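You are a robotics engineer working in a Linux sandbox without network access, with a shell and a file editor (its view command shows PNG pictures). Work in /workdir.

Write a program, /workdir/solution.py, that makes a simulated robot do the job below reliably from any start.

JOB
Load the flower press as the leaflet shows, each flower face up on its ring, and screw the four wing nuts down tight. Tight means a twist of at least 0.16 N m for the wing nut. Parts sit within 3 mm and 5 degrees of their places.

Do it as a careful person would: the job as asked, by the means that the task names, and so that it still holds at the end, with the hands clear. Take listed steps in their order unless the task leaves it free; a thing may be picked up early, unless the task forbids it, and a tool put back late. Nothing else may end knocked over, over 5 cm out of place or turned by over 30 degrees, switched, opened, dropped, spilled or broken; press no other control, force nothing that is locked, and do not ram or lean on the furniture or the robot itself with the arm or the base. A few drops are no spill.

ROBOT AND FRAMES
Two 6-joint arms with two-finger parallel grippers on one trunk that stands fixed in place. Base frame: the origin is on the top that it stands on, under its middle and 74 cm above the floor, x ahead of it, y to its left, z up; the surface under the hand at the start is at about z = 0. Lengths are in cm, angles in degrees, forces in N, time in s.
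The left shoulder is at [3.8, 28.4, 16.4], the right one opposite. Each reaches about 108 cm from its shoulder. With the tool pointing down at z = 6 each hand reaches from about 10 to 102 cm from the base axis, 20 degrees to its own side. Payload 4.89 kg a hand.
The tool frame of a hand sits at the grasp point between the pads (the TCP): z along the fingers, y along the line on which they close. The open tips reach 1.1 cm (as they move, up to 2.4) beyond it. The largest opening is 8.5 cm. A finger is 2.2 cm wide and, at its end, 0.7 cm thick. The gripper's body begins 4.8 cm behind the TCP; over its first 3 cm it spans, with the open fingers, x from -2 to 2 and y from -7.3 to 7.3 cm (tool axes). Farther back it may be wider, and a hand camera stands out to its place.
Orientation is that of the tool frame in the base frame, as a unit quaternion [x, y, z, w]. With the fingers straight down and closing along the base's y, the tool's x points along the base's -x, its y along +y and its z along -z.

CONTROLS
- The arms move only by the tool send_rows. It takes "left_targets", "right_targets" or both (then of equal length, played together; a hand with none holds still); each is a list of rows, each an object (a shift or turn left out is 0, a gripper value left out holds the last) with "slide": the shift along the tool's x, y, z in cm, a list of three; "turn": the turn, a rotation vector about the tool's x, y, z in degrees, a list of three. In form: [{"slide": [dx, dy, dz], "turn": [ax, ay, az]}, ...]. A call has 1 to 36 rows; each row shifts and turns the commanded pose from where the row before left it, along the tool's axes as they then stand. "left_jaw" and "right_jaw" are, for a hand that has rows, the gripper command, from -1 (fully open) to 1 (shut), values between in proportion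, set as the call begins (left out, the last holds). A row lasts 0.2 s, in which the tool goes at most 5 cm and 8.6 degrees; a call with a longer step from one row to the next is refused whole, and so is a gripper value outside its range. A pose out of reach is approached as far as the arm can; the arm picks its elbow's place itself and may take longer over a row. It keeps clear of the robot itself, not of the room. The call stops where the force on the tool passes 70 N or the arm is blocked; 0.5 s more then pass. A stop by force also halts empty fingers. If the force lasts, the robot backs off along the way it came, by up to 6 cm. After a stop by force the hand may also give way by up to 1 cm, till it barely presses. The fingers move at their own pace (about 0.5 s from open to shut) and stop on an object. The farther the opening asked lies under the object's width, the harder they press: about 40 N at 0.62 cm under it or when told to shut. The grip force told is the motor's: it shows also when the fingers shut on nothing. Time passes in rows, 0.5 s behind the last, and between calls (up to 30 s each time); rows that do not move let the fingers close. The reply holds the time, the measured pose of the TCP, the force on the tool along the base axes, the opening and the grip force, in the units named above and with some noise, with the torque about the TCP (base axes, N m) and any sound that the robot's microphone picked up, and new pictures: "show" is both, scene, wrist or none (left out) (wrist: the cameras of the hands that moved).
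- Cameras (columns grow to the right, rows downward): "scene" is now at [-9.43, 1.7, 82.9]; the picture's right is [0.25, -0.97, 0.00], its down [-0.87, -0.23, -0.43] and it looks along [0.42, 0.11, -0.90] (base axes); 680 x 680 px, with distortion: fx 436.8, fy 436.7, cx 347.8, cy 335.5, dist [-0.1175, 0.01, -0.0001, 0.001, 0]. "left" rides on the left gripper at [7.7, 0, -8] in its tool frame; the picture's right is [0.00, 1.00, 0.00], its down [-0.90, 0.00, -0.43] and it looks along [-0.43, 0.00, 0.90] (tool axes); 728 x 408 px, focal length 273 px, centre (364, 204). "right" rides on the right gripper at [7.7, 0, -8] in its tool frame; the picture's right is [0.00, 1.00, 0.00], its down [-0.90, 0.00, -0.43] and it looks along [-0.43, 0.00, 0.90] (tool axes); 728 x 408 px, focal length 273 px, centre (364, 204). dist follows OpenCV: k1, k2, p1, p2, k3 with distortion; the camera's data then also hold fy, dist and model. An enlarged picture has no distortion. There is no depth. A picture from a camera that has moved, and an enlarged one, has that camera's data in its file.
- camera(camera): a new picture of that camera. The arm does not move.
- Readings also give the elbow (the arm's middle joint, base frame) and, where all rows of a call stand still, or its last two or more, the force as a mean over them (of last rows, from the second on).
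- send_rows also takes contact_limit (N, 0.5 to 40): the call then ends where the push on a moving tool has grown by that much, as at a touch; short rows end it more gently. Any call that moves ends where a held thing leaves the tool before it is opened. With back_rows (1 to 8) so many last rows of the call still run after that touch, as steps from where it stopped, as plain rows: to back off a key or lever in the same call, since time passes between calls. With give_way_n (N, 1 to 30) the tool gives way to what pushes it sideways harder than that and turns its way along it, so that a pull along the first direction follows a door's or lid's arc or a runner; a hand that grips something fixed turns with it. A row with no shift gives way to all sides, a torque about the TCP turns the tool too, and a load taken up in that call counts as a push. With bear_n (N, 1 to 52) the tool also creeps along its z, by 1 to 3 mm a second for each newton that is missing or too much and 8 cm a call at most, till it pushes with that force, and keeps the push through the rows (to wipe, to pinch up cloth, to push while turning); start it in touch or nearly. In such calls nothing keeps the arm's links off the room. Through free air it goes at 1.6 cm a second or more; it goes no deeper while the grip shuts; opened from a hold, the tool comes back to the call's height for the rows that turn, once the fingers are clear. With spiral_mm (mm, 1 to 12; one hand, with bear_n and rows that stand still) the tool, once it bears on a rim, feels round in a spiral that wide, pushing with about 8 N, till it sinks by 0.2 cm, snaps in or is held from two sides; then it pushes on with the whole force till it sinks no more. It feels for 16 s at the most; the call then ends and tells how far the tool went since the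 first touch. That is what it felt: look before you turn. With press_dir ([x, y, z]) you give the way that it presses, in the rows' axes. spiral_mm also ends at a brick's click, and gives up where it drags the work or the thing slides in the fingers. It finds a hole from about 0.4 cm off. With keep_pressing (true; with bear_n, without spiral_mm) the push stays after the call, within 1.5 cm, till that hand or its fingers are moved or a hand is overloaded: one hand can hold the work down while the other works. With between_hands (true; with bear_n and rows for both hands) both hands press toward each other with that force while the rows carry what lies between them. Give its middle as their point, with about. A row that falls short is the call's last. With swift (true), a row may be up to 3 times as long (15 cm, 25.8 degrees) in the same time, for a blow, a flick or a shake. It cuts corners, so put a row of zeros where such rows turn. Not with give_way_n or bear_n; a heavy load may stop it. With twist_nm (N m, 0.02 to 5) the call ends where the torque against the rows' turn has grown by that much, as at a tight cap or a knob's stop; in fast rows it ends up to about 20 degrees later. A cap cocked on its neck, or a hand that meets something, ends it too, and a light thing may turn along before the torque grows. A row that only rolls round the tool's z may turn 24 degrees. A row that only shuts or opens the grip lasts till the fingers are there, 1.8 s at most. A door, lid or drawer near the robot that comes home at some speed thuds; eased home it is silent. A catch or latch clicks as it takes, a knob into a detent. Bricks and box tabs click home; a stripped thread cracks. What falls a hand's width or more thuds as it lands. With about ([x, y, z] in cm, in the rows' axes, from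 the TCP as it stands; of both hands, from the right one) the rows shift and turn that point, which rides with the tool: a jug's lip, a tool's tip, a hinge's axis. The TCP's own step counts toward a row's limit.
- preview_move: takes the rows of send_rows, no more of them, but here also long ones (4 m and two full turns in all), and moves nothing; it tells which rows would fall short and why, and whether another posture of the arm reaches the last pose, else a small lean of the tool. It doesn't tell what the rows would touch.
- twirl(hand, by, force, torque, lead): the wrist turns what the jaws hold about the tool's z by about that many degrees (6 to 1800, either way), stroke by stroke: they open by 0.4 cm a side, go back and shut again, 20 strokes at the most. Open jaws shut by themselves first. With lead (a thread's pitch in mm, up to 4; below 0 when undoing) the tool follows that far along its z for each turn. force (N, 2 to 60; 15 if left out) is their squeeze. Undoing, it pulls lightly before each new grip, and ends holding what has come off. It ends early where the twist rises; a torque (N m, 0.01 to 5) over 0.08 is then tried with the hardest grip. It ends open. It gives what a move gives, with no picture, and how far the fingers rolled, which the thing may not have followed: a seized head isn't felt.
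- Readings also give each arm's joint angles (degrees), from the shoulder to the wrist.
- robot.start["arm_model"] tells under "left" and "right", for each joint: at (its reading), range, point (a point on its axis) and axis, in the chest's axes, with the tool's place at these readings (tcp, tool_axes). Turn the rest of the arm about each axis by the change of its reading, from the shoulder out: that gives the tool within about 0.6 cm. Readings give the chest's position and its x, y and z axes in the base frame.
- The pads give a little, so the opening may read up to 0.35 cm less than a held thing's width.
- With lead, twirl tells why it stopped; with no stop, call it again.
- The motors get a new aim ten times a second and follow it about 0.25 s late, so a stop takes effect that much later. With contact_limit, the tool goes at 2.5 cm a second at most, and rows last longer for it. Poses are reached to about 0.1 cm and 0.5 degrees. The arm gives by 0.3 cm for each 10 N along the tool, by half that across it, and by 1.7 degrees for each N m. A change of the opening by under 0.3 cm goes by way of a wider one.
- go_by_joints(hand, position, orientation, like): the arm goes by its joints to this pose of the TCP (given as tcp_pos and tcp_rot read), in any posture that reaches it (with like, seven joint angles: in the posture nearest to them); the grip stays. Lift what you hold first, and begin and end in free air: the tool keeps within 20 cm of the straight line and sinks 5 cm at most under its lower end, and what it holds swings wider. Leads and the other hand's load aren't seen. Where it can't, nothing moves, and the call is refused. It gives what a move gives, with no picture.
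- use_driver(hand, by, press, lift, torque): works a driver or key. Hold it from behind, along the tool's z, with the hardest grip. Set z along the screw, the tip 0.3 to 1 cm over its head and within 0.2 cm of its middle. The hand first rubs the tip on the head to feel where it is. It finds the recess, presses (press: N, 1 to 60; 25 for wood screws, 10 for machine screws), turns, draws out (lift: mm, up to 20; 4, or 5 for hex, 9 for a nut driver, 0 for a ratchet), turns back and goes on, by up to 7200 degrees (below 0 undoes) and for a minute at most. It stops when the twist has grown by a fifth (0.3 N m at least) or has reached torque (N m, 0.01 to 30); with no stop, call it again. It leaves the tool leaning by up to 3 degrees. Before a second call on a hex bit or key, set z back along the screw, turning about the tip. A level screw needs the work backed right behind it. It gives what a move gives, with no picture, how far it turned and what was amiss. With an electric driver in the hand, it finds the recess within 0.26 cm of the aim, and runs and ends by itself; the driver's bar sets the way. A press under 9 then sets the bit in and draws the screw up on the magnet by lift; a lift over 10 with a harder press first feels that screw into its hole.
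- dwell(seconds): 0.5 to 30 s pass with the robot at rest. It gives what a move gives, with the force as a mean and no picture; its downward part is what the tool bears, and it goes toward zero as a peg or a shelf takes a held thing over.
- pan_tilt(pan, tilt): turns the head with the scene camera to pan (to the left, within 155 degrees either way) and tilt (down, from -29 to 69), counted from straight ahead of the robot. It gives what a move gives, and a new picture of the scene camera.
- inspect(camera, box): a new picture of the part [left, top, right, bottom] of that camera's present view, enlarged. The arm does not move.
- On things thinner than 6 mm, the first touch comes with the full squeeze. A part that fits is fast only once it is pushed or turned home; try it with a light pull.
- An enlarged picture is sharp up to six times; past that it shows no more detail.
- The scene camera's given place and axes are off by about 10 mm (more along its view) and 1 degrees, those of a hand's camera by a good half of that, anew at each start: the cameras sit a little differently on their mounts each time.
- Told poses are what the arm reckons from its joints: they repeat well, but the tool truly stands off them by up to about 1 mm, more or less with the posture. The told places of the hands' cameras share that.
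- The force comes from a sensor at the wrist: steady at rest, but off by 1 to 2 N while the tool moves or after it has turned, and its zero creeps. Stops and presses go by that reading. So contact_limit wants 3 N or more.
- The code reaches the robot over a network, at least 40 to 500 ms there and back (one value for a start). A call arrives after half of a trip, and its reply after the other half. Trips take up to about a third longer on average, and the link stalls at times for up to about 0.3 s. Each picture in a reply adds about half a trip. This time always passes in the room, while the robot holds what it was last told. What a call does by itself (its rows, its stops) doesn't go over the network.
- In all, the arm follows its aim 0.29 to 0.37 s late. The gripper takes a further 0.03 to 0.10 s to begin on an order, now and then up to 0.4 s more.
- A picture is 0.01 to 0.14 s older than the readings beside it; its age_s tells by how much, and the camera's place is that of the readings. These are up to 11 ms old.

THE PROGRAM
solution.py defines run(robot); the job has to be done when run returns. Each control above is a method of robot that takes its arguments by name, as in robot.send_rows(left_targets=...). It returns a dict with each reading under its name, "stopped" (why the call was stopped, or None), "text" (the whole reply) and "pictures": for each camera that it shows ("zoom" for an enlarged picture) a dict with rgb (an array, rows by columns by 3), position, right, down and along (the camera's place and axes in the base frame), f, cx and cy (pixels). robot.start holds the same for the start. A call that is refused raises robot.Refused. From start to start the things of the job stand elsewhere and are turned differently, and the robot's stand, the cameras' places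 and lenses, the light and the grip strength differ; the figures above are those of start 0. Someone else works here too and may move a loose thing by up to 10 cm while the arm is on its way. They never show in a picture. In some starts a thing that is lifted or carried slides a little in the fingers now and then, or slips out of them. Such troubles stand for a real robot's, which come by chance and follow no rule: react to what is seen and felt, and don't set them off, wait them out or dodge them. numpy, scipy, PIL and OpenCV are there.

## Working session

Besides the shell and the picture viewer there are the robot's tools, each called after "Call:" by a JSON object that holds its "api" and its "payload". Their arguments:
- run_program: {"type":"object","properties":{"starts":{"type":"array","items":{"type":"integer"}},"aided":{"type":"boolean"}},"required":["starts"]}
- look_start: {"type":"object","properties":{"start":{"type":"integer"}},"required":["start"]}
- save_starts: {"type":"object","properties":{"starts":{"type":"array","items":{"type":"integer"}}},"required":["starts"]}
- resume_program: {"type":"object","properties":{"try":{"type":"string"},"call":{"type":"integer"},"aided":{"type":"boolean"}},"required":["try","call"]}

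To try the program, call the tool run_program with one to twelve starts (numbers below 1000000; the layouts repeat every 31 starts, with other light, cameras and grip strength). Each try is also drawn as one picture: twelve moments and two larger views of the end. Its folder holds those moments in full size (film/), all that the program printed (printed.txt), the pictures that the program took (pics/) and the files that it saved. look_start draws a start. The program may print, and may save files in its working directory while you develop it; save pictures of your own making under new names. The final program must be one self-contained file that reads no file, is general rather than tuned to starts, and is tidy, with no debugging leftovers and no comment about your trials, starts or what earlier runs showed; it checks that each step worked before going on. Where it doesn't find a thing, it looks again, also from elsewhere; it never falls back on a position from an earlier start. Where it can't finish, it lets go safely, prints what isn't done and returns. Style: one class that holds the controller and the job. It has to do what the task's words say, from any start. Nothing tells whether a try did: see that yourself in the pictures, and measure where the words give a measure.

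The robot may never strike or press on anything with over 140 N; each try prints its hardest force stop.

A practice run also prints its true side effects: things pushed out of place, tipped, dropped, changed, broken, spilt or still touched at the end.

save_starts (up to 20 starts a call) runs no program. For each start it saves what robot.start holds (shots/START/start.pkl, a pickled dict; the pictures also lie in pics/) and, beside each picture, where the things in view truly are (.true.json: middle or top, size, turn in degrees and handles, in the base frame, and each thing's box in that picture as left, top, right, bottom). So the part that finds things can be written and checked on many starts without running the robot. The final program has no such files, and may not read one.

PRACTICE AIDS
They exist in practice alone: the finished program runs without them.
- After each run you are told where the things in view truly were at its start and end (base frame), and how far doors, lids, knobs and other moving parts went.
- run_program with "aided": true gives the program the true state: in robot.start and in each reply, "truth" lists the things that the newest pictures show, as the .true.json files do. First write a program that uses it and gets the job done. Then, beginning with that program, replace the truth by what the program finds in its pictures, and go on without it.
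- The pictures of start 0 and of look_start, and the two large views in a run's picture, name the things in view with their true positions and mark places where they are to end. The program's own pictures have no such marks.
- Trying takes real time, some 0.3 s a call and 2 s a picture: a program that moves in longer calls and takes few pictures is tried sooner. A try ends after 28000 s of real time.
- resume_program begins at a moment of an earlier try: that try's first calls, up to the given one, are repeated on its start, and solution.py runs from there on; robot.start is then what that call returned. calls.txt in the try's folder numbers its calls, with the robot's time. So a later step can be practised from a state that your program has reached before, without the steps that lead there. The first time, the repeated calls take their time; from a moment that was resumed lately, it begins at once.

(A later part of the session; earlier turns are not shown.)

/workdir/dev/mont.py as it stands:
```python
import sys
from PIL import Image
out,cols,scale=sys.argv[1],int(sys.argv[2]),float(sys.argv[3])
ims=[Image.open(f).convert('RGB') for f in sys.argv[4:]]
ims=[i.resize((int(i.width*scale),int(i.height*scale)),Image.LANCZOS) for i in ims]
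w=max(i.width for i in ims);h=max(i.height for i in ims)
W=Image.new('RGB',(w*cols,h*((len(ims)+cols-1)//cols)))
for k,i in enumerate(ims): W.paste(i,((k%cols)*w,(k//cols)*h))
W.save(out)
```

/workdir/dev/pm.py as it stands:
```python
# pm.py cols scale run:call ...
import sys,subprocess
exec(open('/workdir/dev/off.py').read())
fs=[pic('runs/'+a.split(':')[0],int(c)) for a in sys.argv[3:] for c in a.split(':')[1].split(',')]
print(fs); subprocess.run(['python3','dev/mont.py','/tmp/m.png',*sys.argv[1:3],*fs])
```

View /tmp/m.png

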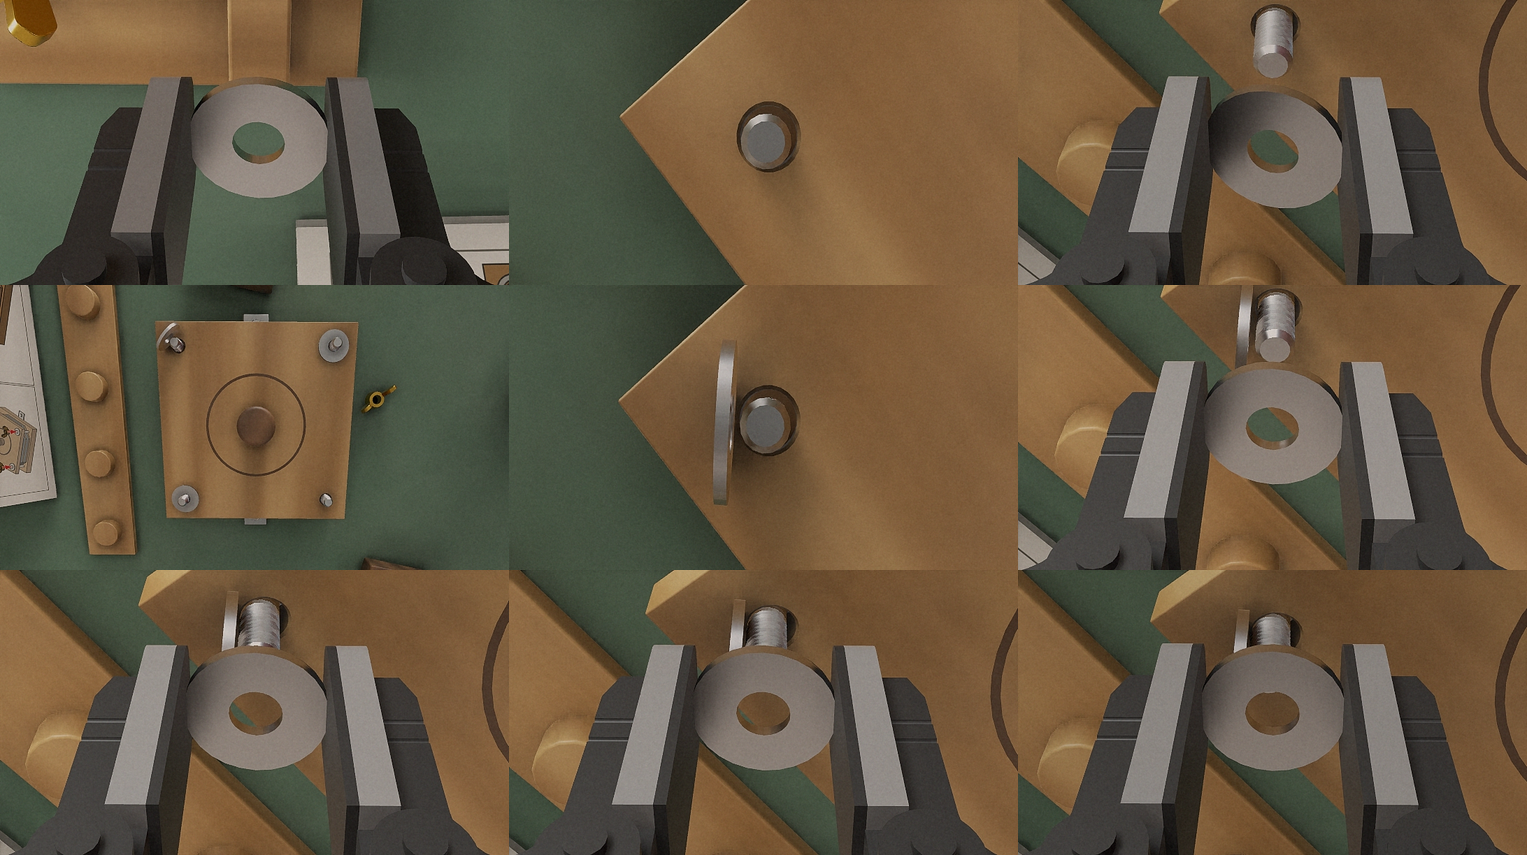

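```bash
cd /workdir; grep -vE 'preview|brass|stroke|held at|threaded|pushing|in hand' runs/060_start36/log.txt | awk '/#613\]/{f=1} f' | cut -c1-170 | head -60; echo; grep -E '^#(54[3-9]|55[0-1]) ' runs/060_start42/text.txt | cut -c1-330;  echo; grep -B12 -A14 'gerbera has slipped' runs/060_start104/log.txt | grep -v preview | cut -c1-200; grep -E '^#(68[4-9]|69[0-1]) ' runs/060_start104/text.txt | cut -c1-330
```

```text
#543 inspect {'camera': 'right', 'box': [273, 205, 461, 310]} 3.87 times; it has an f, cx and cy of its own
#544 preview_move {'right_targets': 22} r=None j=None w=None F=None every row is in reach
#545 preview_move {'right_targets': 20} r=None j=None w=None F=None every row is in reach
#546 send_rows {'right_targets': 18} r=[28.24, -4.05, 19.24] j=[41.8, -5.9, 0.0, 118.8, 113.2, 89.8, -17.8] w=2.31 F=[-1.2, 0.2, 0.5] right joints allow a turn about the tool's z of: [190.0, -150.0]
#547 inspect {'camera': 'right', 'box': [304, 35, 425, 103]} 6.00 times; it has an f, cx and cy of its own
#548 send_rows {'right_targets': 4} r=[24.49, -10.37, 12.11] j=[38.2, -11.5, 0.0, 135.0, 123.3, 90.0, -21.4] w=1.87 F=[-1.0, 0.5, 0.3] right joints allow a turn about the tool's z of: [190.0, -150.0] | stopped in row 4 (right hand): the held thing left the tool; the commanded pose is now the measured one
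#549 send_rows {'right_targets': 1, 'right_jaw': 0.24705882352941178} r=[24.49, -10.37, 12.11] j=[38.2, -11.4, 0.0, 135.0, 123.3, 90.0, -21.4] w=3.17 F=[-0.9, 0.5, 0.4] left_mean force: [-4.05, -0.4, -1.65] | right_mean force: [-0.93, 0.35, 0.3] | right joints allow a turn about the tool's z of: [190.0, -150.0]
#550 send_rows {'right_targets': 4} r=[24.51, -10.4, 16.09] j=[37.9, -15.4, 0.0, 131.3, 116.0, 89.7, -21.7] w=3.17 F=[-0.9, 0.4, 0.1] right joints allow a turn about the tool's z of: [190.0, -150.0]
#551 send_rows {'right_targets': 1} r=[24.5, -10.41, 16.08] j=[37.9, -15.5, 0.0, 131.3, 116.0, 89.6, -21.7] w=3.17 F=[-1.0, 0.2, -0.2] left_mean force: [-3.99, -0.59, -1.71] | right_mean force: [-1.0, 0.35, -0.09] | right joints allow a turn about the tool's z of: [190.0, -150.0]

[400s #317] head sees 0.967
[400s #317] laid pad [-0.07 -0.02 -0.07  0.21  0.16 -0.17]
[400s #317] checkpoint s4
[403s #321] rings 1.0 [-0.1   0.    0.    0.    0.   -0.28] [(0.0, [0.0, 0.0])]
[409s #324] pick gerbera right [ 46.61 -36.71   2.3 ] gerbera 0 0 1.5 0
[413s #327] sight gerbera 1.0 [ 46.53 -36.91   2.3 ] 0.0
[415s #330] sight gerbera 1.0 [ 46.46 -36.87   2.3 ] 0.0
[415s #330] locate gerbera [ 46.52 -36.91   2.19] miss 0.036
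[423s #336] gripped right [46.59, -36.98, 3.75] F [0.5, -0.3, 0.4] T [0.02, 0.06, 0.01] w 5.4 1.0 
[425s #338] in hand gerbera 0.75 [ 0.12 -0.06  0.    0.    0.    0.  ]
[425s #338] held at [-0.06  0.01  1.58] -0.141
[430s #343] in hand gerbera 0.0 [0. 0. 0. 0. 0. 0.]
[430s #343] SETBACK the gerbera has slipped out
[430s #344] in hand gerbera 0.0 [0. 0. 0. 0. 0. 0.]
[440s #355] rings 1.0 [-0.1  -0.02  0.    0.    0.   -0.24] [(0.0, [0.0, 0.0])]
[440s #356] pick gerbera right [ 45.66 -30.24   2.3 ] gerbera 30 0 1.5 0
[444s #359] sight gerbera 1.0 [ 45.88 -30.66   2.3 ] 0.0
[446s #362] sight gerbera 0.944 [ 45.72 -30.76   2.3 ] 0.0
[446s #362] locate gerbera [ 45.87 -30.67   1.94] miss 0.002
[454s #368] gripped right [45.88, -30.7, 3.44] F [-0.3, -0.4, 0.3] T [0.04, -0.05, -0.02] w 5.4 0.5 
[455s #370] in hand gerbera 0.667 [-0.06 -0.07  0.   -0.   -0.   -0.  ]
[455s #370] held at [0.06 0.02 1.51] 0.066
[460s #375] in hand gerbera 0.667 [-0.05 -0.01 -0.   -0.   -0.    0.  ]
[460s #375] held at [0.08 0.02 1.47] 0.021
[470s #386] rings 0.85 [-0.09 -0.06  0.    0.    0.    0.02] [(np.float64(1.0), [0.05, 0.09])]
[470s #386] checkpoint s5
[470s #387] plan 0.991 right [23.9  -1.39] -1 180 -179.759
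#684 send_rows {'right_targets': 1, 'right_jaw': 0.8352941176470589} r=[21.45, -48.43, 2.68] j=[-37.8, -8.0, 0.0, 150.9, 115.3, 111.8, -35.0] w=1.48 F=[0.0, 0.0, -0.7] left_mean force: [-3.22, 0.04, 2.43] | right_mean force: [-0.04, -0.01, -0.46] | right joints allow a turn about the tool's z of: [210.0, -140.0]
#685 send_rows {'right_targets': 5} r=[23.85, -48.28, 5.81] j=[-34.7, -9.9, 0.0, 145.0, 106.3, 110.3, -32.0] w=1.48 F=[-0.3, 0.3, -1.0] right joints allow a turn about the tool's z of: [200.0, -140.0]
#686 inspect {'camera': 'right', 'box': [263, 211, 458, 320]} 3.73 times; it has an f, cx and cy of its own
#687 preview_move {'right_targets': 9} r=None j=None w=None F=None every row is in reach
#688 preview_move {'right_targets': 8} r=None j=None w=None F=None every row is in reach
#689 send_rows {'right_targets': 6} r=[31.11, -35.47, 9.41] j=[-11.7, -2.8, 0.0, 130.5, 92.6, 94.6, -6.6] w=0.76 F=[-0.1, -0.6, -0.5] right joints allow a turn about the tool's z of: [180.0, -160.0]
#690 send_rows {'right_targets': 1, 'right_jaw': 0.45882352941176474} r=[31.15, -35.38, 9.39] j=[-11.6, -2.8, 0.0, 130.5, 92.6, 94.4, -6.6] w=2.29 F=[-0.3, 0.1, -0.2] left_mean force: [-3.46, -0.43, 2.53] | right_mean force: [-0.08, 0.13, -0.32] | right joints allow a turn about the tool's z of: [180.0, -160.0]
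#691 send_rows {'right_targets': 4} r=[33.43, -35.72, 12.75] j=[-11.4, -2.9, 0.0, 124.6, 86.8, 94.3, -6.4] w=2.29 F=[-0.6, 0.2, -0.9] right joints allow a turn about the tool's z of: [180.0, -160.0]
```

```bash
cd /workdir; grep -l "left the tool" runs/05[2-9]*/text.txt runs/060*/text.txt | while read f; do echo $f; grep "left the tool" $f | sed -E 's/j=\[[^]]*\]//; s/(right|left) joints allow[^|]*\|//' | cut -c1-200; done
```

```text
runs/052_start1/text.txt
#284 send_rows {'left_targets': 3} l=[47.53, -20.35, 3.68]  w=5.31 F=[0.1, -0.1, 0.3]  stopped in row 1 (left hand): the held thing left the tool; the commanded pose is now the measured one
runs/052_start10/text.txt
#197 send_rows {'left_targets': 1, 'left_jaw': 0.08470588235294119} l=[33.13, -0.15, 4.77]  w=3.92 F=[0.2, 0.6, 1.0] left_mean force: [0.07, 1.05, 1.51] | right_mean force: [0.08, 0.22, 0.32] |  stopp
runs/057_start100/text.txt
#311 send_rows {'right_targets': 4} r=[30.54, 13.11, 9.43]  w=5.56 F=[0.1, -0.4, -0.6]  stopped in row 4 (right hand): the held thing left the tool; the commanded pose is now the measured one
#982 send_rows {'left_targets': 1} l=[24.35, 6.87, 9.77]  w=2.16 F=[-0.2, 0.6, -0.1]  stopped in row 1 (left hand): the held thing left the tool; the commanded pose is now the measured one
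runs/057_start15/text.txt
#202 send_rows {'right_targets': 1, 'right_jaw': 0.09882352941176464} r=[42.98, 5.95, 3.93]  w=3.92 F=[0.4, 1.0, -0.4] left_mean force: [0.22, -0.37, -0.05] | right_mean force: [0.21, 0.98, 0.18] |  s
runs/057_start37/text.txt
#316 send_rows {'left_targets': 1, 'left_jaw': 0.08470588235294119} l=[27.74, 6.09, 4.76]  w=3.96 F=[0.2, 1.2, 3.2] left_mean force: [0.21, 0.61, 1.69] | right_mean force: [0.02, 0.05, -0.09] |  stopp
runs/058_start34/text.txt
#1096 send_rows {'left_targets': 1, 'left_jaw': 0.5058823529411764} l=[36.72, -3.31, 9.83]  w=2.13 F=[0.0, 2.0, 0.0] left_mean force: [-0.4, 2.14, -0.3] | right_mean force: [0.41, 0.48, -3.58] |  stop
runs/058_start35/text.txt
#1175 send_rows {'right_targets': 1} r=[36.72, 6.79, 9.77]  w=2.07 F=[-0.2, 4.2, -0.9]  stopped in row 1 (right hand): the held thing left the tool; the commanded pose is now the measured one
runs/058_start41/text.txt
#139 send_rows {'left_targets': 1, 'left_jaw': 0.09176470588235286} l=[42.97, -9.58, 3.93]  w=3.93 F=[0.2, 0.2, -0.2] left_mean force: [0.1, 0.21, 0.09] | right_mean force: [0.48, 0.2, -0.21] |  stopp
runs/058_start64/text.txt
#163 send_rows {'left_targets': 1, 'left_jaw': 0.09176470588235286} l=[43.73, 13.05, 3.9]  w=4.13 F=[0.3, 0.0, -0.1] left_mean force: [0.2, -0.35, 0.36] | right_mean force: [-0.07, 0.35, 0.54] |  stop
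runs/060_start36/text.txt
#470 send_rows {'right_targets': 12, 'contact_limit': 4} r=[36.54, -3.31, 8.85]  w=1.87 F=[0.5, -0.6, -0.6]  stopped in row 12 (right hand): the held thing left the tool; the commanded pose is now the
runs/060_start42/text.txt
#548 send_rows {'right_targets': 4} r=[24.49, -10.37, 12.11]  w=1.87 F=[-1.0, 0.5, 0.3]  stopped in row 4 (right hand): the held thing left the tool; the commanded pose is now the measured one
runs/060_start75/text.txt
#172 send_rows {'left_targets': 4} l=[44.56, 12.13, 4.05]  w=3.9 F=[-0.1, -0.2, 0.7]  stopped in row 1 (left hand): the held thing left the tool; the commanded pose is now the measured one
```

```bash
cd /workdir; grep -vE 'preview|brass|stroke|held at|threaded|pushing' runs/060_start36/log.txt | awk -F'[#\\]]' '$2+0>630' | cut -c1-170 | head -70
```

```text
[685s #637] bolts [np.float64(0.01), np.float64(0.01), np.float64(0.57), np.float64(0.73)]
[685s #638] pick washer right [ 28.73 -31.53   2.  ] washer -2.619 0 -0.901 0
[690s #641] sight washer 0.986 [ 28.79 -31.56   2.  ] 0.0
[691s #644] sight washer 0.986 [ 28.82 -31.56   2.  ] 0.0
[691s #644] locate washer [ 28.79 -31.56   2.06] miss 0.002
[699s #649] gripped right [28.78, -31.54, 3.81] F [-0.4, 0.2, 0.3] T [-0.02, -0.06, 0.0] w 2.41 20.1 
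[700s #651] in hand washer 0.931 [0.03 0.04 0.   0.   0.   0.  ]
[704s #655] tip 0.814 [ 0.03 -0.02  0.  ]
[705s #657] in hand washer 0.903 [ 0.07 -0.01  0.   -0.    0.   -0.  ]
[713s #665] in hand washer 0.917 [ 0.04 -0.01  0.    0.    0.   -0.  ]
[722s #674] in hand washer 0.778 [ 0.03 -0.03  0.   -0.   -0.   -0.  ]
[732s #683] in hand washer 0.736 [ 0.08 -0.03  0.    0.    0.   -0.  ]
[743s #693] bolts [np.float64(0.01), np.float64(0.01), np.float64(0.73), np.float64(0.73)]
[743s #693] stray washer [34.21 -3.07  6.3 ]
[743s #694] pick washer right [34.21 -3.07  6.3 ] washer 0 0 1.5 0
[747s #697] sight washer 1.0 [34.25 -3.08  6.3 ] 0.0
[749s #700] sight washer 1.0 [34.22 -3.07  6.3 ] 0.0
[749s #700] locate washer [34.25 -3.08  6.24] miss 0.009
[757s #707] gripped right [34.31, -2.99, 8.16] F [-0.4, 2.9, 8.1] T [0.1, 0.03, -0.02] w 1.91 1.5 
[759s #708] SETBACK the washer did not come along
[768s #719] bolts [np.float64(0.01), np.float64(0.01), np.float64(0.72), np.float64(0.73)]
[768s #719] stray washer [34.2  -3.39  6.3 ]
[768s #720] pick washer right [34.2  -3.39  6.3 ] washer 180 0 1.448 0
[772s #723] sight washer 1.0 [34.21 -3.4   6.3 ] 0.0
[774s #726] sight washer 1.0 [34.26 -3.42  6.3 ] 0.0
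[774s #726] locate washer [34.21 -3.39  6.21] miss 0.026
[781s #732] gripped right [34.29, -3.42, 8.38] F [-0.7, -0.4, 1.0] T [0.07, -0.08, -0.01] w 1.87 0.1 
[783s #733] SETBACK the washer did not come along
[794s #744] bolts [np.float64(0.01), np.float64(0.01), np.float64(0.72), np.float64(0.73)]
[794s #744] stray washer [34.21 -3.53  6.3 ]
[794s #745] pick washer right [34.21 -3.53  6.3 ] washer 30 0 0.964 0
[797s #748] sight washer 0.931 [34.29 -3.52  6.3 ] 0.0
[799s #751] sight washer 1.0 [34.25 -3.52  6.3 ] 0.0
[799s #751] locate washer [34.29 -3.52  6.25] miss 0.023
[806s #757] gripped right [34.28, -3.59, 8.26] F [0.2, -0.1, 3.5] T [0.01, 0.14, -0.01] w 1.87 0.1 
[808s #758] SETBACK the washer did not come along
[816s #769] bolts [np.float64(0.01), np.float64(0.01), np.float64(0.73), np.float64(0.73)]
[816s #769] stray washer [34.28 -3.59  6.3 ]
[821s #772] pick washer left [34.28 -3.59  6.3 ] washer 210 0 0.981 0
[826s #775] sight washer 0.972 [34.38 -3.65  6.3 ] 0.0
[828s #778] sight washer 0.986 [34.41 -3.62  6.3 ] 0.0
[828s #778] locate washer [34.38 -3.65  6.22] miss 0.009
[836s #784] gripped left [34.39, -3.72, 8.26] F [0.2, 0.2, 2.3] T [0.01, 0.07, 0.01] w 1.87 0.2 
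[837s #785] SETBACK the washer did not come along
[847s #796] bolts [np.float64(0.01), np.float64(0.01), np.float64(0.69), np.float64(0.68)]
[847s #796] stray washer [34.41 -3.63  6.3 ]
[847s #797] pick washer left [34.41 -3.63  6.3 ] washer 180 -20 1.196 0
[852s #800] sight washer 0.986 [34.38 -3.67  6.3 ] 0.0
[854s #803] sight washer 0.903 [34.38 -3.69  6.3 ] 0.0
[854s #803] locate washer [34.38 -3.67  6.29] miss 0.025
[862s #809] gripped left [33.92, -3.63, 8.34] F [0.1, 0.7, 3.0] T [0.05, 0.0, 0.0] w 1.87 0.4 
[863s #810] SETBACK the washer did not come along
[874s #821] bolts [np.float64(0.01), np.float64(0.0), np.float64(0.68), np.float64(0.69)]
[874s #821] stray washer [34.43 -3.74  6.3 ]
[874s #822] pick washer left [34.43 -3.74  6.3 ] washer 210 -20 1.116 0
[878s #825] sight washer 0.958 [34.4  -3.81  6.3 ] 0.0
[880s #828] sight washer 0.972 [34.44 -3.82  6.3 ] 0.0
[880s #828] locate washer [34.41 -3.8   6.23] miss 0.027
[889s #835] gripped left [33.95, -3.98, 8.28] F [-0.7, 1.7, 6.4] T [0.07, 0.09, -0.03] w 1.87 1.0 
[890s #836] Traceback (most recent call last):
```

```bash
cd /workdir; cat src/35_find.py; cat dev/res.py; cat dev/t1.py | head -30; ls runs/060_start104/ runs/060_start42 | head -50; grep -vE 'preview|brass|stroke|held at|threaded|pushing' runs/060_start104/log.txt | awk -F'[#\\]]' '$2+0>688' | cut -c1-170 | head -50
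```

```text
    # ------------------------------------------------------------- finders

    def find_rings(self, chart, where):
        """Rough poses of the ring patterns of pads in a part of a chart."""
        lines = cv2.GaussianBlur(self.dark_lines(chart), (0, 0), 1.0)

        def score(x, y):
            rings = np.abs(np.hypot(np.abs(x) - RING_OFFSET, np.abs(y) - RING_OFFSET) - RING_RADIUS) < 0.15
            return (self.cover(lines, rings) - self.cover(lines, np.hypot(x, y) < 6)) * where

        return self.best_turns(chart, score, 6, range(0, 90, 6), 0.08, 9)

    def find_pads(self, view, height=BLOCK_TOP + PAD_THICK):
        """Poses of the upper faces of pads that lie near that height."""
        chart = self.table_chart(view, height)
        poses = self.find_rings(chart, self.band(chart, chart.blue, 0, 6.5) > 0.55)
        fits = [self.fit([view], "pad", pose, FLOATING) for pose in poses]
        return [pose for pose, share in fits if share > 0.55]

    def find_boards(self, view, height=BLOCK_TOP + BOARD_THICK):
        chart = self.table_chart(view, height)
        lines = self.dark_lines(chart)
        ring = self.band(chart, lines, BOARD_RING_RADIUS - 0.2, BOARD_RING_RADIUS + 0.2)
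        score = (ring - self.band(chart, lines, 4.7, 6)) * (self.band(chart, chart.wood, 4.7, 7.5) > 0.6)
        fits = []
        for cell in self.peaks(chart, score, 0.12, 9):
            near = self.chart(view, self.flat(chart.places[cell]), 11.5, 0.16)
            x, y = self.grid(near, 11.5)
            turns = np.radians(np.arange(0, 90, 2))
            inside = [near.wood[np.maximum(np.abs(x * np.cos(a) + y * np.sin(a)),
                                           np.abs(y * np.cos(a) - x * np.sin(a))) < BOARD_HALF].mean() for a in turns]
            pose = self.flat(chart.places[cell], np.degrees(turns[np.argmax(inside)]))
            fits.append(self.fit([view], "board", pose, FLOATING))
        return [pose for pose, share in fits if share > 0.5]

    def find_bases(self, view):
        chart = self.table_chart(view, BASE_TOP)
        plain = self.band(chart, self.dark_lines(chart), 0, 4.5) < 0.03

        def score(x, y):
            size = np.maximum(np.abs(x), np.abs(y))
            return plain * (self.cover(chart.wood, size < BASE_HALF - 0.3)
                            + self.cover(chart.green, (size > BASE_HALF + 0.5) & (size < BASE_HALF + 1.5)) / 2)

        poses = self.best_turns(chart, score, 13.5, range(-45, 45, 4), 1.1, 12)
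        fits = [self.fit([view], "base", pose, FLOATING, (1.0, 0.6, 0.4, 0.3)) for pose in poses]
        return [pose for pose, share in fits if share > 0.4]

    @staticmethod
    def paper(chart):
        """Mask of the leaflet with its drawings, and of the wall."""
        bright = chart.grey & (chart.light > np.median(chart.light[chart.green]) + 0.1 if chart.green.any() else True)
        labels, _ = ndimage.label(ndimage.binary_closing(bright, iterations=int(0.35 / chart.cell)))
        large = np.bincount(labels.ravel()) * chart.cell ** 2 > 80
        large[0] = False
        rest, _ = ndimage.label(~large[labels] & chart.seen)
        table = np.bincount(rest.ravel(), chart.green.ravel()) * chart.cell ** 2 > 15
        table[0] = False
        return ~table[rest] & chart.seen

    def find_daisies(self, view, height=FLOWER_TOP):
        chart = self.table_chart(view, height)
        score = np.minimum(self.band(chart, chart.yellow, 0, 0.4), self.band(chart, chart.grey, 0.85, 1.4))
        score -= self.band(chart, chart.grey, 2.3, 3.0)
        return [self.flat(chart.places[cell]) for cell in self.peaks(chart, score, 0.45, 3)]

    def find_gerberas(self, view, height=FLOWER_TOP):
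        chart = self.table_chart(view, height)
        score = self.band(chart, chart.pink, 1.0, 2.3) - self.band(chart, chart.pink, 3.0, 3.6)
        return [self.flat(chart.places[cell]) for cell in self.peaks(chart, score, 0.6, 4)]

    def find_washers(self, view, height=WASHER_TOP):
        chart = self.table_chart(view, height)
        ground = chart.green | chart.wood | chart.brown | chart.blue
        score = (np.minimum(self.band(chart, chart.grey, 0.6, 1.0), self.band(chart, ground, 1.6, 2.1))
                 - self.band(chart, chart.yellow, 0, 0.5))
        ring = self.band(chart, chart.light, 0.6, 1.0)
        score *= self.band(chart, chart.light ** 2, 0.6, 1.0) - ring ** 2 < 0.15 ** 2
        fits = [self.refine(view, "washer", self.flat(chart.places[cell])) for cell in self.peaks(chart, score, 0.65, 2.2)]
        return [pose for pose, share in fits if share > 0.6]

    def find_nuts(self, view, height=BOSS_HEIGHT):
        chart = self.table_chart(view, height)
        yellow = chart.yellow & (self.band(chart, chart.grey, 0, 1.5) < 0.45)
        labels, count = ndimage.label(ndimage.binary_dilation(yellow, iterations=2))
        poses = []
        for label in range(1, count + 1):
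            blob = yellow & (labels == label)
            places = chart.places[blob]
            if 1.0 < len(places) * chart.cell ** 2 < 9 and chart.brass[blob].mean() > 0.15:
                wings = np.linalg.eigh(np.cov(places[:, :2].T))[1][:, 1]
                poses.append(self.flat(places.mean(axis=0), np.degrees(np.arctan2(wings[1], wings[0]))))
        return poses

    def find_flat_ring(self, view, pose, inner, outer, within):
        """The middle of a flat metal ring or disc near a pose, and how well it shows."""
        cell = 0.015
        chart = self.chart(view, pose, within + outer + 0.1, cell)
        blur = max(1.2, 0.7 * self.gap(view.pose, pose)[0] / view.f / cell)
        slopes = ndimage.gaussian_gradient_magnitude(np.log(chart.rgb + 20), blur, axes=(0, 1))
        edges = np.minimum(slopes.max(axis=2) * blur / 0.03, 1)
        rims = np.mean([self.band(chart, edges, radius - cell, radius + cell) for radius in (inner, outer) if radius], axis=0)
        score = rims - self.band(chart, edges, inner and inner + 0.07, outer - 0.07)
        score *= np.linalg.norm(chart.places - pose[:3, 3], axis=2) < within
        best = np.unravel_index(score.argmax(), score.shape)
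        return self.frame(chart.places[best], pose[:3, :3]), score[best]

    @staticmethod
    def table_top(chart):
        """Mask of the green table with all that stands on it."""
        labels, _ = ndimage.label(chart.green)
        large = np.bincount(labels.ravel()) * chart.cell ** 2 > 60
        large[0] = False
        hull = np.zeros(labels.shape, np.uint8)
        if large.any():
            cv2.fillConvexPoly(hull, cv2.convexHull(np.argwhere(large[labels])[:, ::-1].astype(np.int32)), 1)
        return hull > 0

    def find_pots(self, view):
        chart = self.table_chart(view, POT_TOP)
        score = self.band(chart, chart.brown, 0, POT_RADIUS)
        return [self.flat(chart.places[cell]) for cell in self.peaks(chart, score, 0.85, 3 * POT_RADIUS)]

    def find_leaflets(self, view):
        """Poses of the leaflet's face, from the middle of its foot line."""
        chart = self.table_chart(view, 0)
        paper = self.paper(chart)

        def score(x, y):
            behind, within = (x > 0) & (x < 2), np.abs(y) < LEAFLET_HALF
            ends = behind & ~within & (np.abs(y) < LEAFLET_HALF + 4)
            return (self.cover(paper, behind & within) + self.cover(chart.green, ends) / 2
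                    + self.cover(chart.green | chart.wood | chart.brown, (x > -2) & (x <= 0) & within))

        feet = self.best_turns(chart, score, LEAFLET_HALF + 4, range(-24, 25, 2), 1.8, 200)
        return [self.nudged(foot, (0, 0, 0, 0, -LEAFLET_SLOPE, 0)) for foot in feet]

def run(robot):
    restore(robot,BLOB).work()


def run(robot):
    s=FlowerPress(robot); h='left'
    def cam(r,k='zoom'): return (s.told_pose(r['pictures'][k])@np.linalg.inv(s.mounts[h]))[:3,3]
    print('start',s.now['left_tcp_pos'],s.now['left_tcp_rot'],s.mounts[h][:3,3])
    np.set_printoptions(precision=3)
    for k,(goal,step) in enumerate((((40,15,20),4.5),((40,15,14),1.5),((33,6,20),4.5),((33,6,14),1.5),((33.3,6.2,13),1.0))):
        s.move(h,s.pointing_down(goal,-60),step=step); print(k,'move',s.now['t'],s.now['left_tcp_pos'],s.now['left_tcp_rot'])
        r=robot.inspect(camera=h,box=[300,150,420,220]); print('  insp',r.get('t'),r.get('left_tcp_pos'),cam(r),sorted(r) if k==0 else '')
        r=robot.inspect(camera=h,box=[300,150,420,220]); print('  insp',r.get('t'),r.get('left_tcp_pos'),cam(r))
        r=robot.dwell(seconds=0.5); print('  dwell',r.get('t'),r.get('left_tcp_pos'),r['left_tcp_rot'])
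        r=robot.inspect(camera=h,box=[300,150,420,220]); print('  insp',r.get('t'),r.get('left_tcp_pos'),cam(r))
        r=s.call('send_rows',left_targets=[{}],show='wrist'); print('  still',r.get('t'),r.get('left_tcp_pos'),r['left_tcp_rot'],cam(r,h))
runs/060_start104/:
calls.txt
ck_s1_96.pkl
ck_s2_140.pkl
ck_s3_295.pkl
ck_s4_317.pkl
ck_s5_386.pkl
ck_s6_406.pkl
ck_s7_428.pkl
ck_s8_608.pkl
film
film.png
log.txt
pics
printed.txt
solution.py
text.txt

runs/060_start42:
calls.txt
ck_s1_96.pkl
ck_s2_116.pkl
ck_s3_241.pkl
ck_s4_263.pkl
ck_s5_330.pkl
ck_s6_350.pkl
ck_s7_376.pkl
film
film.png
log.txt
pics
printed.txt
solution.py
text.txt
[813s #689] SETBACK the nut has slipped out
[823s #701] pick nut right [ 33.14 -43.17   1.  ] nut 340.734 0 0.362 0
[828s #704] sight nut 0.313 [ 32.54 -43.62   1.  ] 171.553
[828s #704] sight nut 0.313 [ 32.54 -43.62   1.  ] 171.553
[828s #704] sight nut 0.296 [ 32.5  -43.65   1.8 ] 171.468
[828s #704] SETBACK a nut is not where it was
[838s #716] pick nut right [ 32.97 -43.74   1.  ] nut 322.904 0 1.143 0
[844s #719] sight nut 0.317 [ 32.54 -43.59   1.  ] 161.735
[844s #719] sight nut 0.317 [ 32.54 -43.59   1.  ] 161.735
[844s #719] sight nut 0.287 [ 32.51 -43.64   1.8 ] 159.317
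[844s #719] SETBACK a nut is not where it was
[869s #734] pick nut left [ 32.98 -43.72   1.  ] nut 144.909 0 0.699 145
[879s #738] sight nut 0.341 [ 32.6  -43.62   1.  ] 167.574
[879s #738] sight nut 0.341 [ 32.6  -43.62   1.  ] 167.574
[879s #738] sight nut 0.323 [ 32.49 -43.63   1.8 ] 163.06
[879s #738] SETBACK a nut is not where it was
[902s #753] pick nut left [ 17.21 -29.22   1.  ] nut 142.158 0 0.344 90
[907s #756] sight nut 0.929 [ 17.06 -29.13   1.  ] 143.747
[909s #759] sight nut 0.84 [ 17.08 -29.14   1.  ] 142.556
[909s #759] locate nut [ 17.06 -29.13   0.97] miss 0.008
[916s #764] gripped left [16.99, -29.13, 2.62] F [0.1, -0.8, 0.0] T [0.12, 0.01, 0.0] w 1.57 14.1 
[918s #766] in hand nut 0.742 [ 0.05  0.03  0.   -0.   -0.    0.  ]
[924s #770] tip 0.797 [ 0.05 -0.02  0.  ]
[925s #772] in hand nut 0.831 [ 0.  0.  0. -0.  0.  0.]
[944s #787] pick nut right [ 33.1 -43.3   1. ] nut 307.18 0 0.992 0
[950s #790] sight nut 0.279 [ 32.54 -43.53   1.  ] 170.09
[950s #790] sight nut 0.279 [ 32.54 -43.53   1.  ] 170.09
[950s #790] sight nut 0.255 [ 32.54 -43.53   1.8 ] 172.631
[950s #790] SETBACK a nut is not where it was
[961s #802] pick nut right [ 33.01 -43.8    1.  ] nut 122.645 0 1.289 0
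[966s #805] sight nut 0.315 [ 32.49 -43.47   1.  ] 171.668
[966s #805] sight nut 0.315 [ 32.49 -43.47   1.  ] 171.668
[966s #805] sight nut 0.288 [ 32.47 -43.46   1.8 ] 162.822
[966s #805] SETBACK a nut is not where it was
[978s #817] pick nut right [ 32.96 -43.03   1.  ] wings 86.763 0 1.222 0
[982s #820] sight nut 0.283 [ 32.47 -43.51   1.  ] 153.054
[982s #820] sight nut 0.283 [ 32.47 -43.51   1.  ] 153.054
[982s #820] sight nut 0.268 [ 32.46 -43.48   1.8 ] 154.346
[982s #820] SETBACK a nut is not where it was
[994s #832] pick nut right [ 33.18 -43.13   1.  ] wings 269.106 0 1.37 0
[1003s #835] sight nut 0.289 [ 32.55 -43.57   1.  ] 164.725
[1003s #835] sight nut 0.289 [ 32.55 -43.57   1.  ] 164.725
[1003s #835] sight nut 0.275 [ 32.51 -43.56   1.8 ] 169.377
[1003s #835] SETBACK a nut is not where it was
[1016s #847] pick nut right [ 32.91 -43.81   1.  ] nut 301.998 -20 1.5 0
[1022s #850] sight nut 0.323 [ 32.58 -43.55   1.  ] 145.565
[1022s #850] sight nut 0.323 [ 32.58 -43.55   1.  ] 145.565
[1022s #850] sight nut 0.32 [ 32.65 -43.67   1.8 ] 143.52
[1022s #850] SETBACK a nut is not where it was
[1034s #862] pick nut right [ 32.96 -43.86   1.  ] nut 324.292 -20 1.275 0
```

```bash
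cd /workdir; python3 dev/pm.py 3 0.7 060_start104:686,704,719,738 060_start42:543,559; cp /tmp/m.png /tmp/m1.png; python3 dev/pm.py 2 1.1 060_start36:458,464 060_start42:490 060_start104:541
```

```text
['runs/060_start104/pics/738_zoom.png', 'runs/060_start104/pics/756_zoom.png', 'runs/060_start104/pics/772_zoom.png', 'runs/060_start104/pics/791_zoom.png', 'runs/060_start42/pics/590_zoom.png', 'runs/060_start42/pics/606_zoom.png']
['runs/060_start36/pics/501_zoom.png', 'runs/060_start36/pics/507_zoom.png', 'runs/060_start42/pics/535_zoom.png', 'runs/060_start104/pics/589_zoom.png']
```

View /tmp/m1.png

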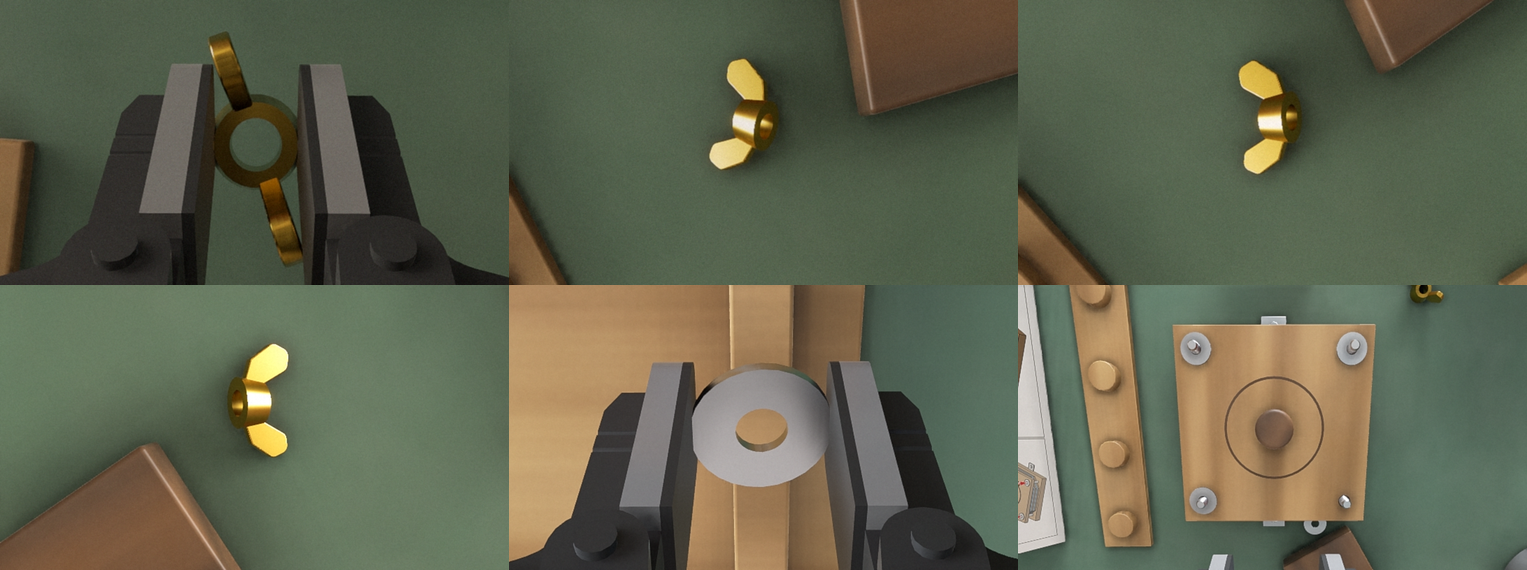

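View /tmp/m.png

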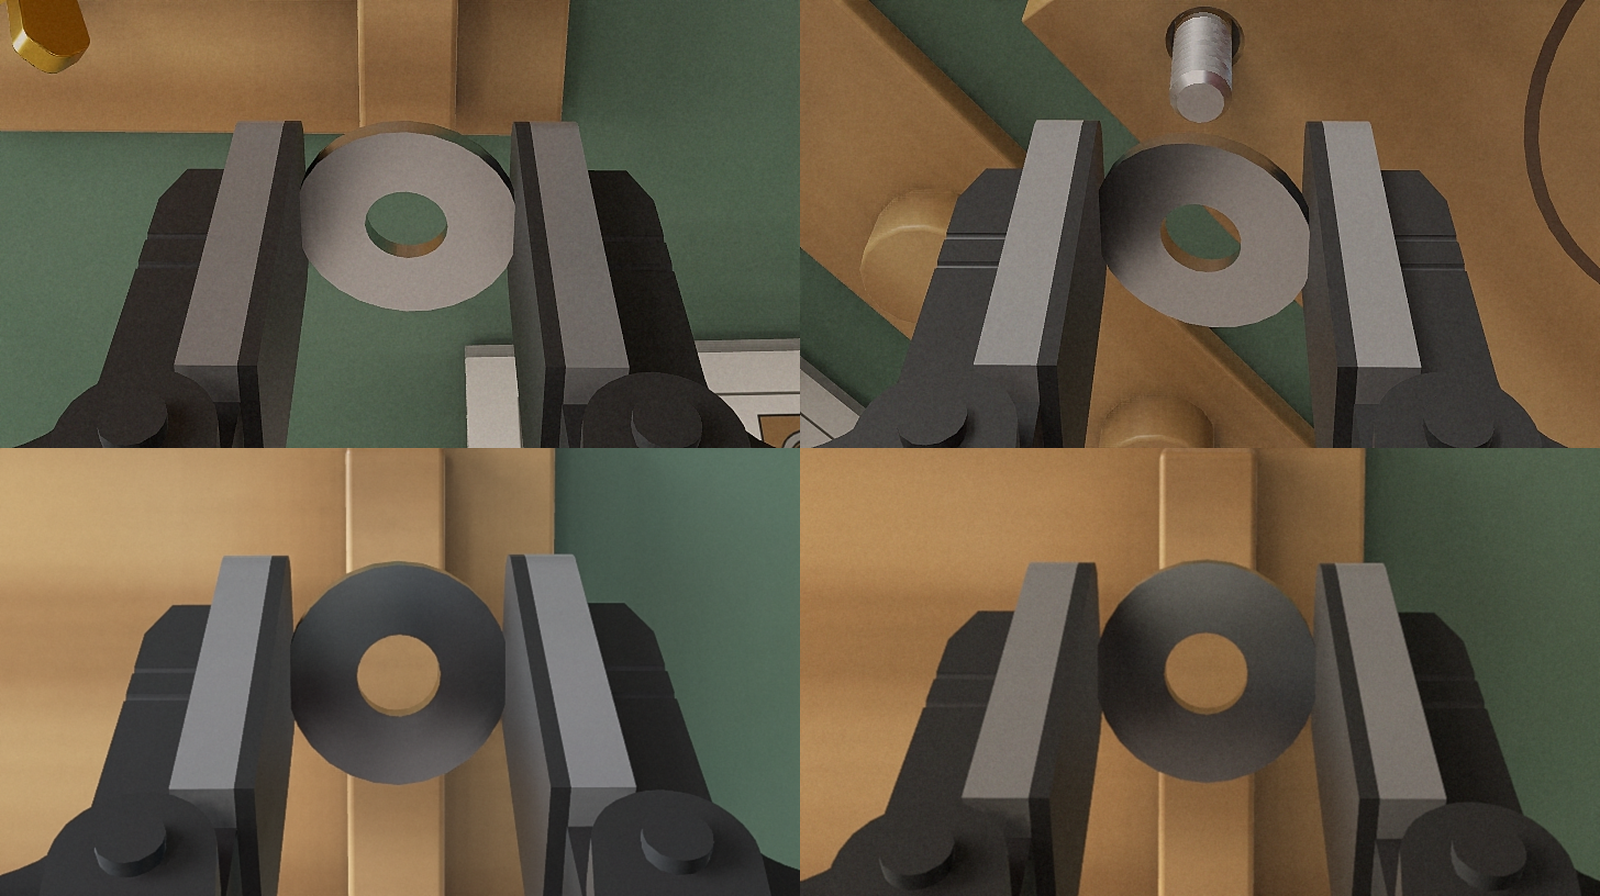

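```bash
cd /workdir; grep -E '^#(70[1-8]|72[7-9]|73[0-3]|75[2-8]) ' runs/060_start36/text.txt | sed -E 's/j=\[[^]]*\]//; s/(right|left) joints allow[^|]*\|?//; s/left_mean[^|]*\|//' | cut -c1-300; cat dev/e61.py | head -40
```

```text
#701 preview_move {'right_targets': 3} r=None j=None w=None F=None every row is in reach
#702 send_rows {'right_targets': 1, 'right_jaw': 0.2705882352941177} r=[34.27, -3.1, 12.52]  w=3.17 F=[-0.9, -3.3, -1.4]  right_mean force: [-0.73, -3.18, -1.59] | 
#703 send_rows {'right_targets': 9, 'contact_limit': 5} r=[34.27, -3.05, 8.94]  w=3.17 F=[-0.3, -0.4, -0.5] 
#704 send_rows {'right_targets': 7, 'contact_limit': 4} r=[34.33, -3.05, 8.16]  w=3.17 F=[0.4, -0.9, 3.3] 
#705 send_rows {'right_targets': 1} r=[34.32, -3.04, 8.14]  w=3.17 F=[1.5, -0.7, 3.9] 
#706 send_rows {'right_targets': 1} r=[34.31, -3.03, 8.12]  w=3.17 F=[0.5, -0.9, 7.1] 
#707 send_rows {'right_targets': 1, 'right_jaw': 0.5647058823529412} r=[34.31, -2.99, 8.16]  w=1.91 F=[-0.4, 2.9, 8.1]  right_mean force: [-0.19, 2.22, 7.98] | 
#708 send_rows {'right_targets': 4} r=[34.18, -3.13, 11.79]  w=1.87 F=[0.2, -0.1, 0.1] 
#727 preview_move {'right_targets': 3} r=None j=None w=None F=None every row is in reach
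#728 send_rows {'right_targets': 1, 'right_jaw': 0.2705882352941177} r=[34.25, -3.51, 12.51]  w=3.1 F=[3.4, 8.3, 1.6]  right_mean force: [3.22, 8.49, 2.13] | 
#729 send_rows {'right_targets': 9, 'contact_limit': 5} r=[34.16, -3.34, 8.93]  w=3.1 F=[-0.2, 0.6, 0.7] 
#730 send_rows {'right_targets': 7, 'contact_limit': 4} r=[34.28, -3.44, 8.29]  w=3.1 F=[-0.8, -0.7, 1.4]  stopped in row 7 (right hand): the force on the tool changed by as much as was asked; the commanded pose now lies on the row's line, as far along as the tool got
#731 send_rows {'right_targets': 1} r=[34.29, -3.43, 8.34]  w=3.1 F=[-0.6, -0.2, 0.4] 
#732 send_rows {'right_targets': 1, 'right_jaw': 0.5647058823529412} r=[34.29, -3.42, 8.38]  w=1.87 F=[-0.7, -0.4, 1.0]  right_mean force: [-0.43, -0.27, 0.75] | 
#733 send_rows {'right_targets': 4} r=[34.2, -3.41, 12.35]  w=1.87 F=[0.4, -0.7, -1.0] 
#752 preview_move {'right_targets': 3} r=None j=None w=None F=None every row is in reach
#753 send_rows {'right_targets': 1, 'right_jaw': 0.2705882352941177} r=[34.28, -3.56, 12.52]  w=3.1 F=[-2.5, -6.1, -2.4]  right_mean force: [-2.53, -6.25, -2.34] | 
#754 send_rows {'right_targets': 9, 'contact_limit': 5} r=[34.31, -3.45, 8.9]  w=3.1 F=[-0.3, -1.1, 0.3] 
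#755 send_rows {'right_targets': 6, 'contact_limit': 4} r=[34.31, -3.6, 8.16]  w=3.1 F=[1.2, -0.2, 2.7]  stopped in row 6 (right hand): the force on the tool changed by as much as was asked; the commanded pose now lies on the row's line, as far along as the tool got
#756 send_rows {'right_targets': 1} r=[34.31, -3.6, 8.16]  w=3.1 F=[1.2, 0.0, 2.6] 
#757 send_rows {'right_targets': 1, 'right_jaw': 0.5647058823529412} r=[34.28, -3.59, 8.26]  w=1.87 F=[0.2, -0.1, 3.5]  right_mean force: [0.35, 0.16, 3.26] | 
#758 send_rows {'right_targets': 4} r=[34.27, -3.55, 12.14]  w=1.87 F=[0.1, 0.2, -0.5] 

import re
def run(robot):
    s=FlowerPress(robot)
    for h in s.arms: s.slide(h,(0,0,max(0,38-s.pose(h)[2,3])),step=4)
    foot=s.arms['right'].points[0]*(1,1,0)
    hand='right'; s.park('left'); s.park('right')
    s.boxes=lambda ignore,b=s.boxes: b(("table",))
    th=-25
    for lean,z,opening in [(-62,0.3,1.0),(-62,0.3,2.4),(-62,0.3,4.6),(-62,0.3,8.5),(-62,1.5,4.6),(-62,4,4.6),(-72,0.3,2.4),(-72,0.3,4.6),(-72,0.3,8.5),(-78,0.5,4.6),(-50,0.3,4.6),(-35,0.3,4.6)]:
        def P(r):
            c=foot+s.spin(UP,th)@(r,0,z)
            return s.pointing_down(c,th,lean)@s.frame((FINGER_HALF,0,-s.tip_reach(opening)))
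        try:
            s.travel(hand,s.shifted(P(15),3*UP),opening); s.set_jaws(hand,opening)
            st=s.move(hand,P(14),step=1,contact_limit=6)
            if st: print(lean,z,opening,'touch',s.pose(hand)[:3,3]); continue
            rs=np.arange(13.5,5.9,-0.5)
            t=s.call('preview_move',**{hand+'_targets':s.rows(s.pose(hand),[P(r) for r in rs],np.inf,np.inf)})['text']
            m=re.search(r'\(row (\d+): ([^)]*)',t)
            st=s.move(hand,P(7.5),step=0.5,contact_limit=5)
            p=s.pose(hand); low=s.apply(p,(-FINGER_HALF,0,s.tip_reach(opening)))
            m2=re.search(r'\(row (\d+): ([^)]*)',s.now['text'])
            print(lean,z,opening,'preview',m and (rs[int(m[1])-1],m[2][19:60]),'real low r %.2f z %.2f tcp r %.2f'%(np.hypot(*(low-foot)[:2]),low[2],np.hypot(*(p[:3,3]-foot)[:2])),m2 and m2[0][:70],st and st[:60])
            s.move(hand,s.shifted(P(15),3*UP))
        except RuntimeError as e: print(lean,z,opening,e)
```

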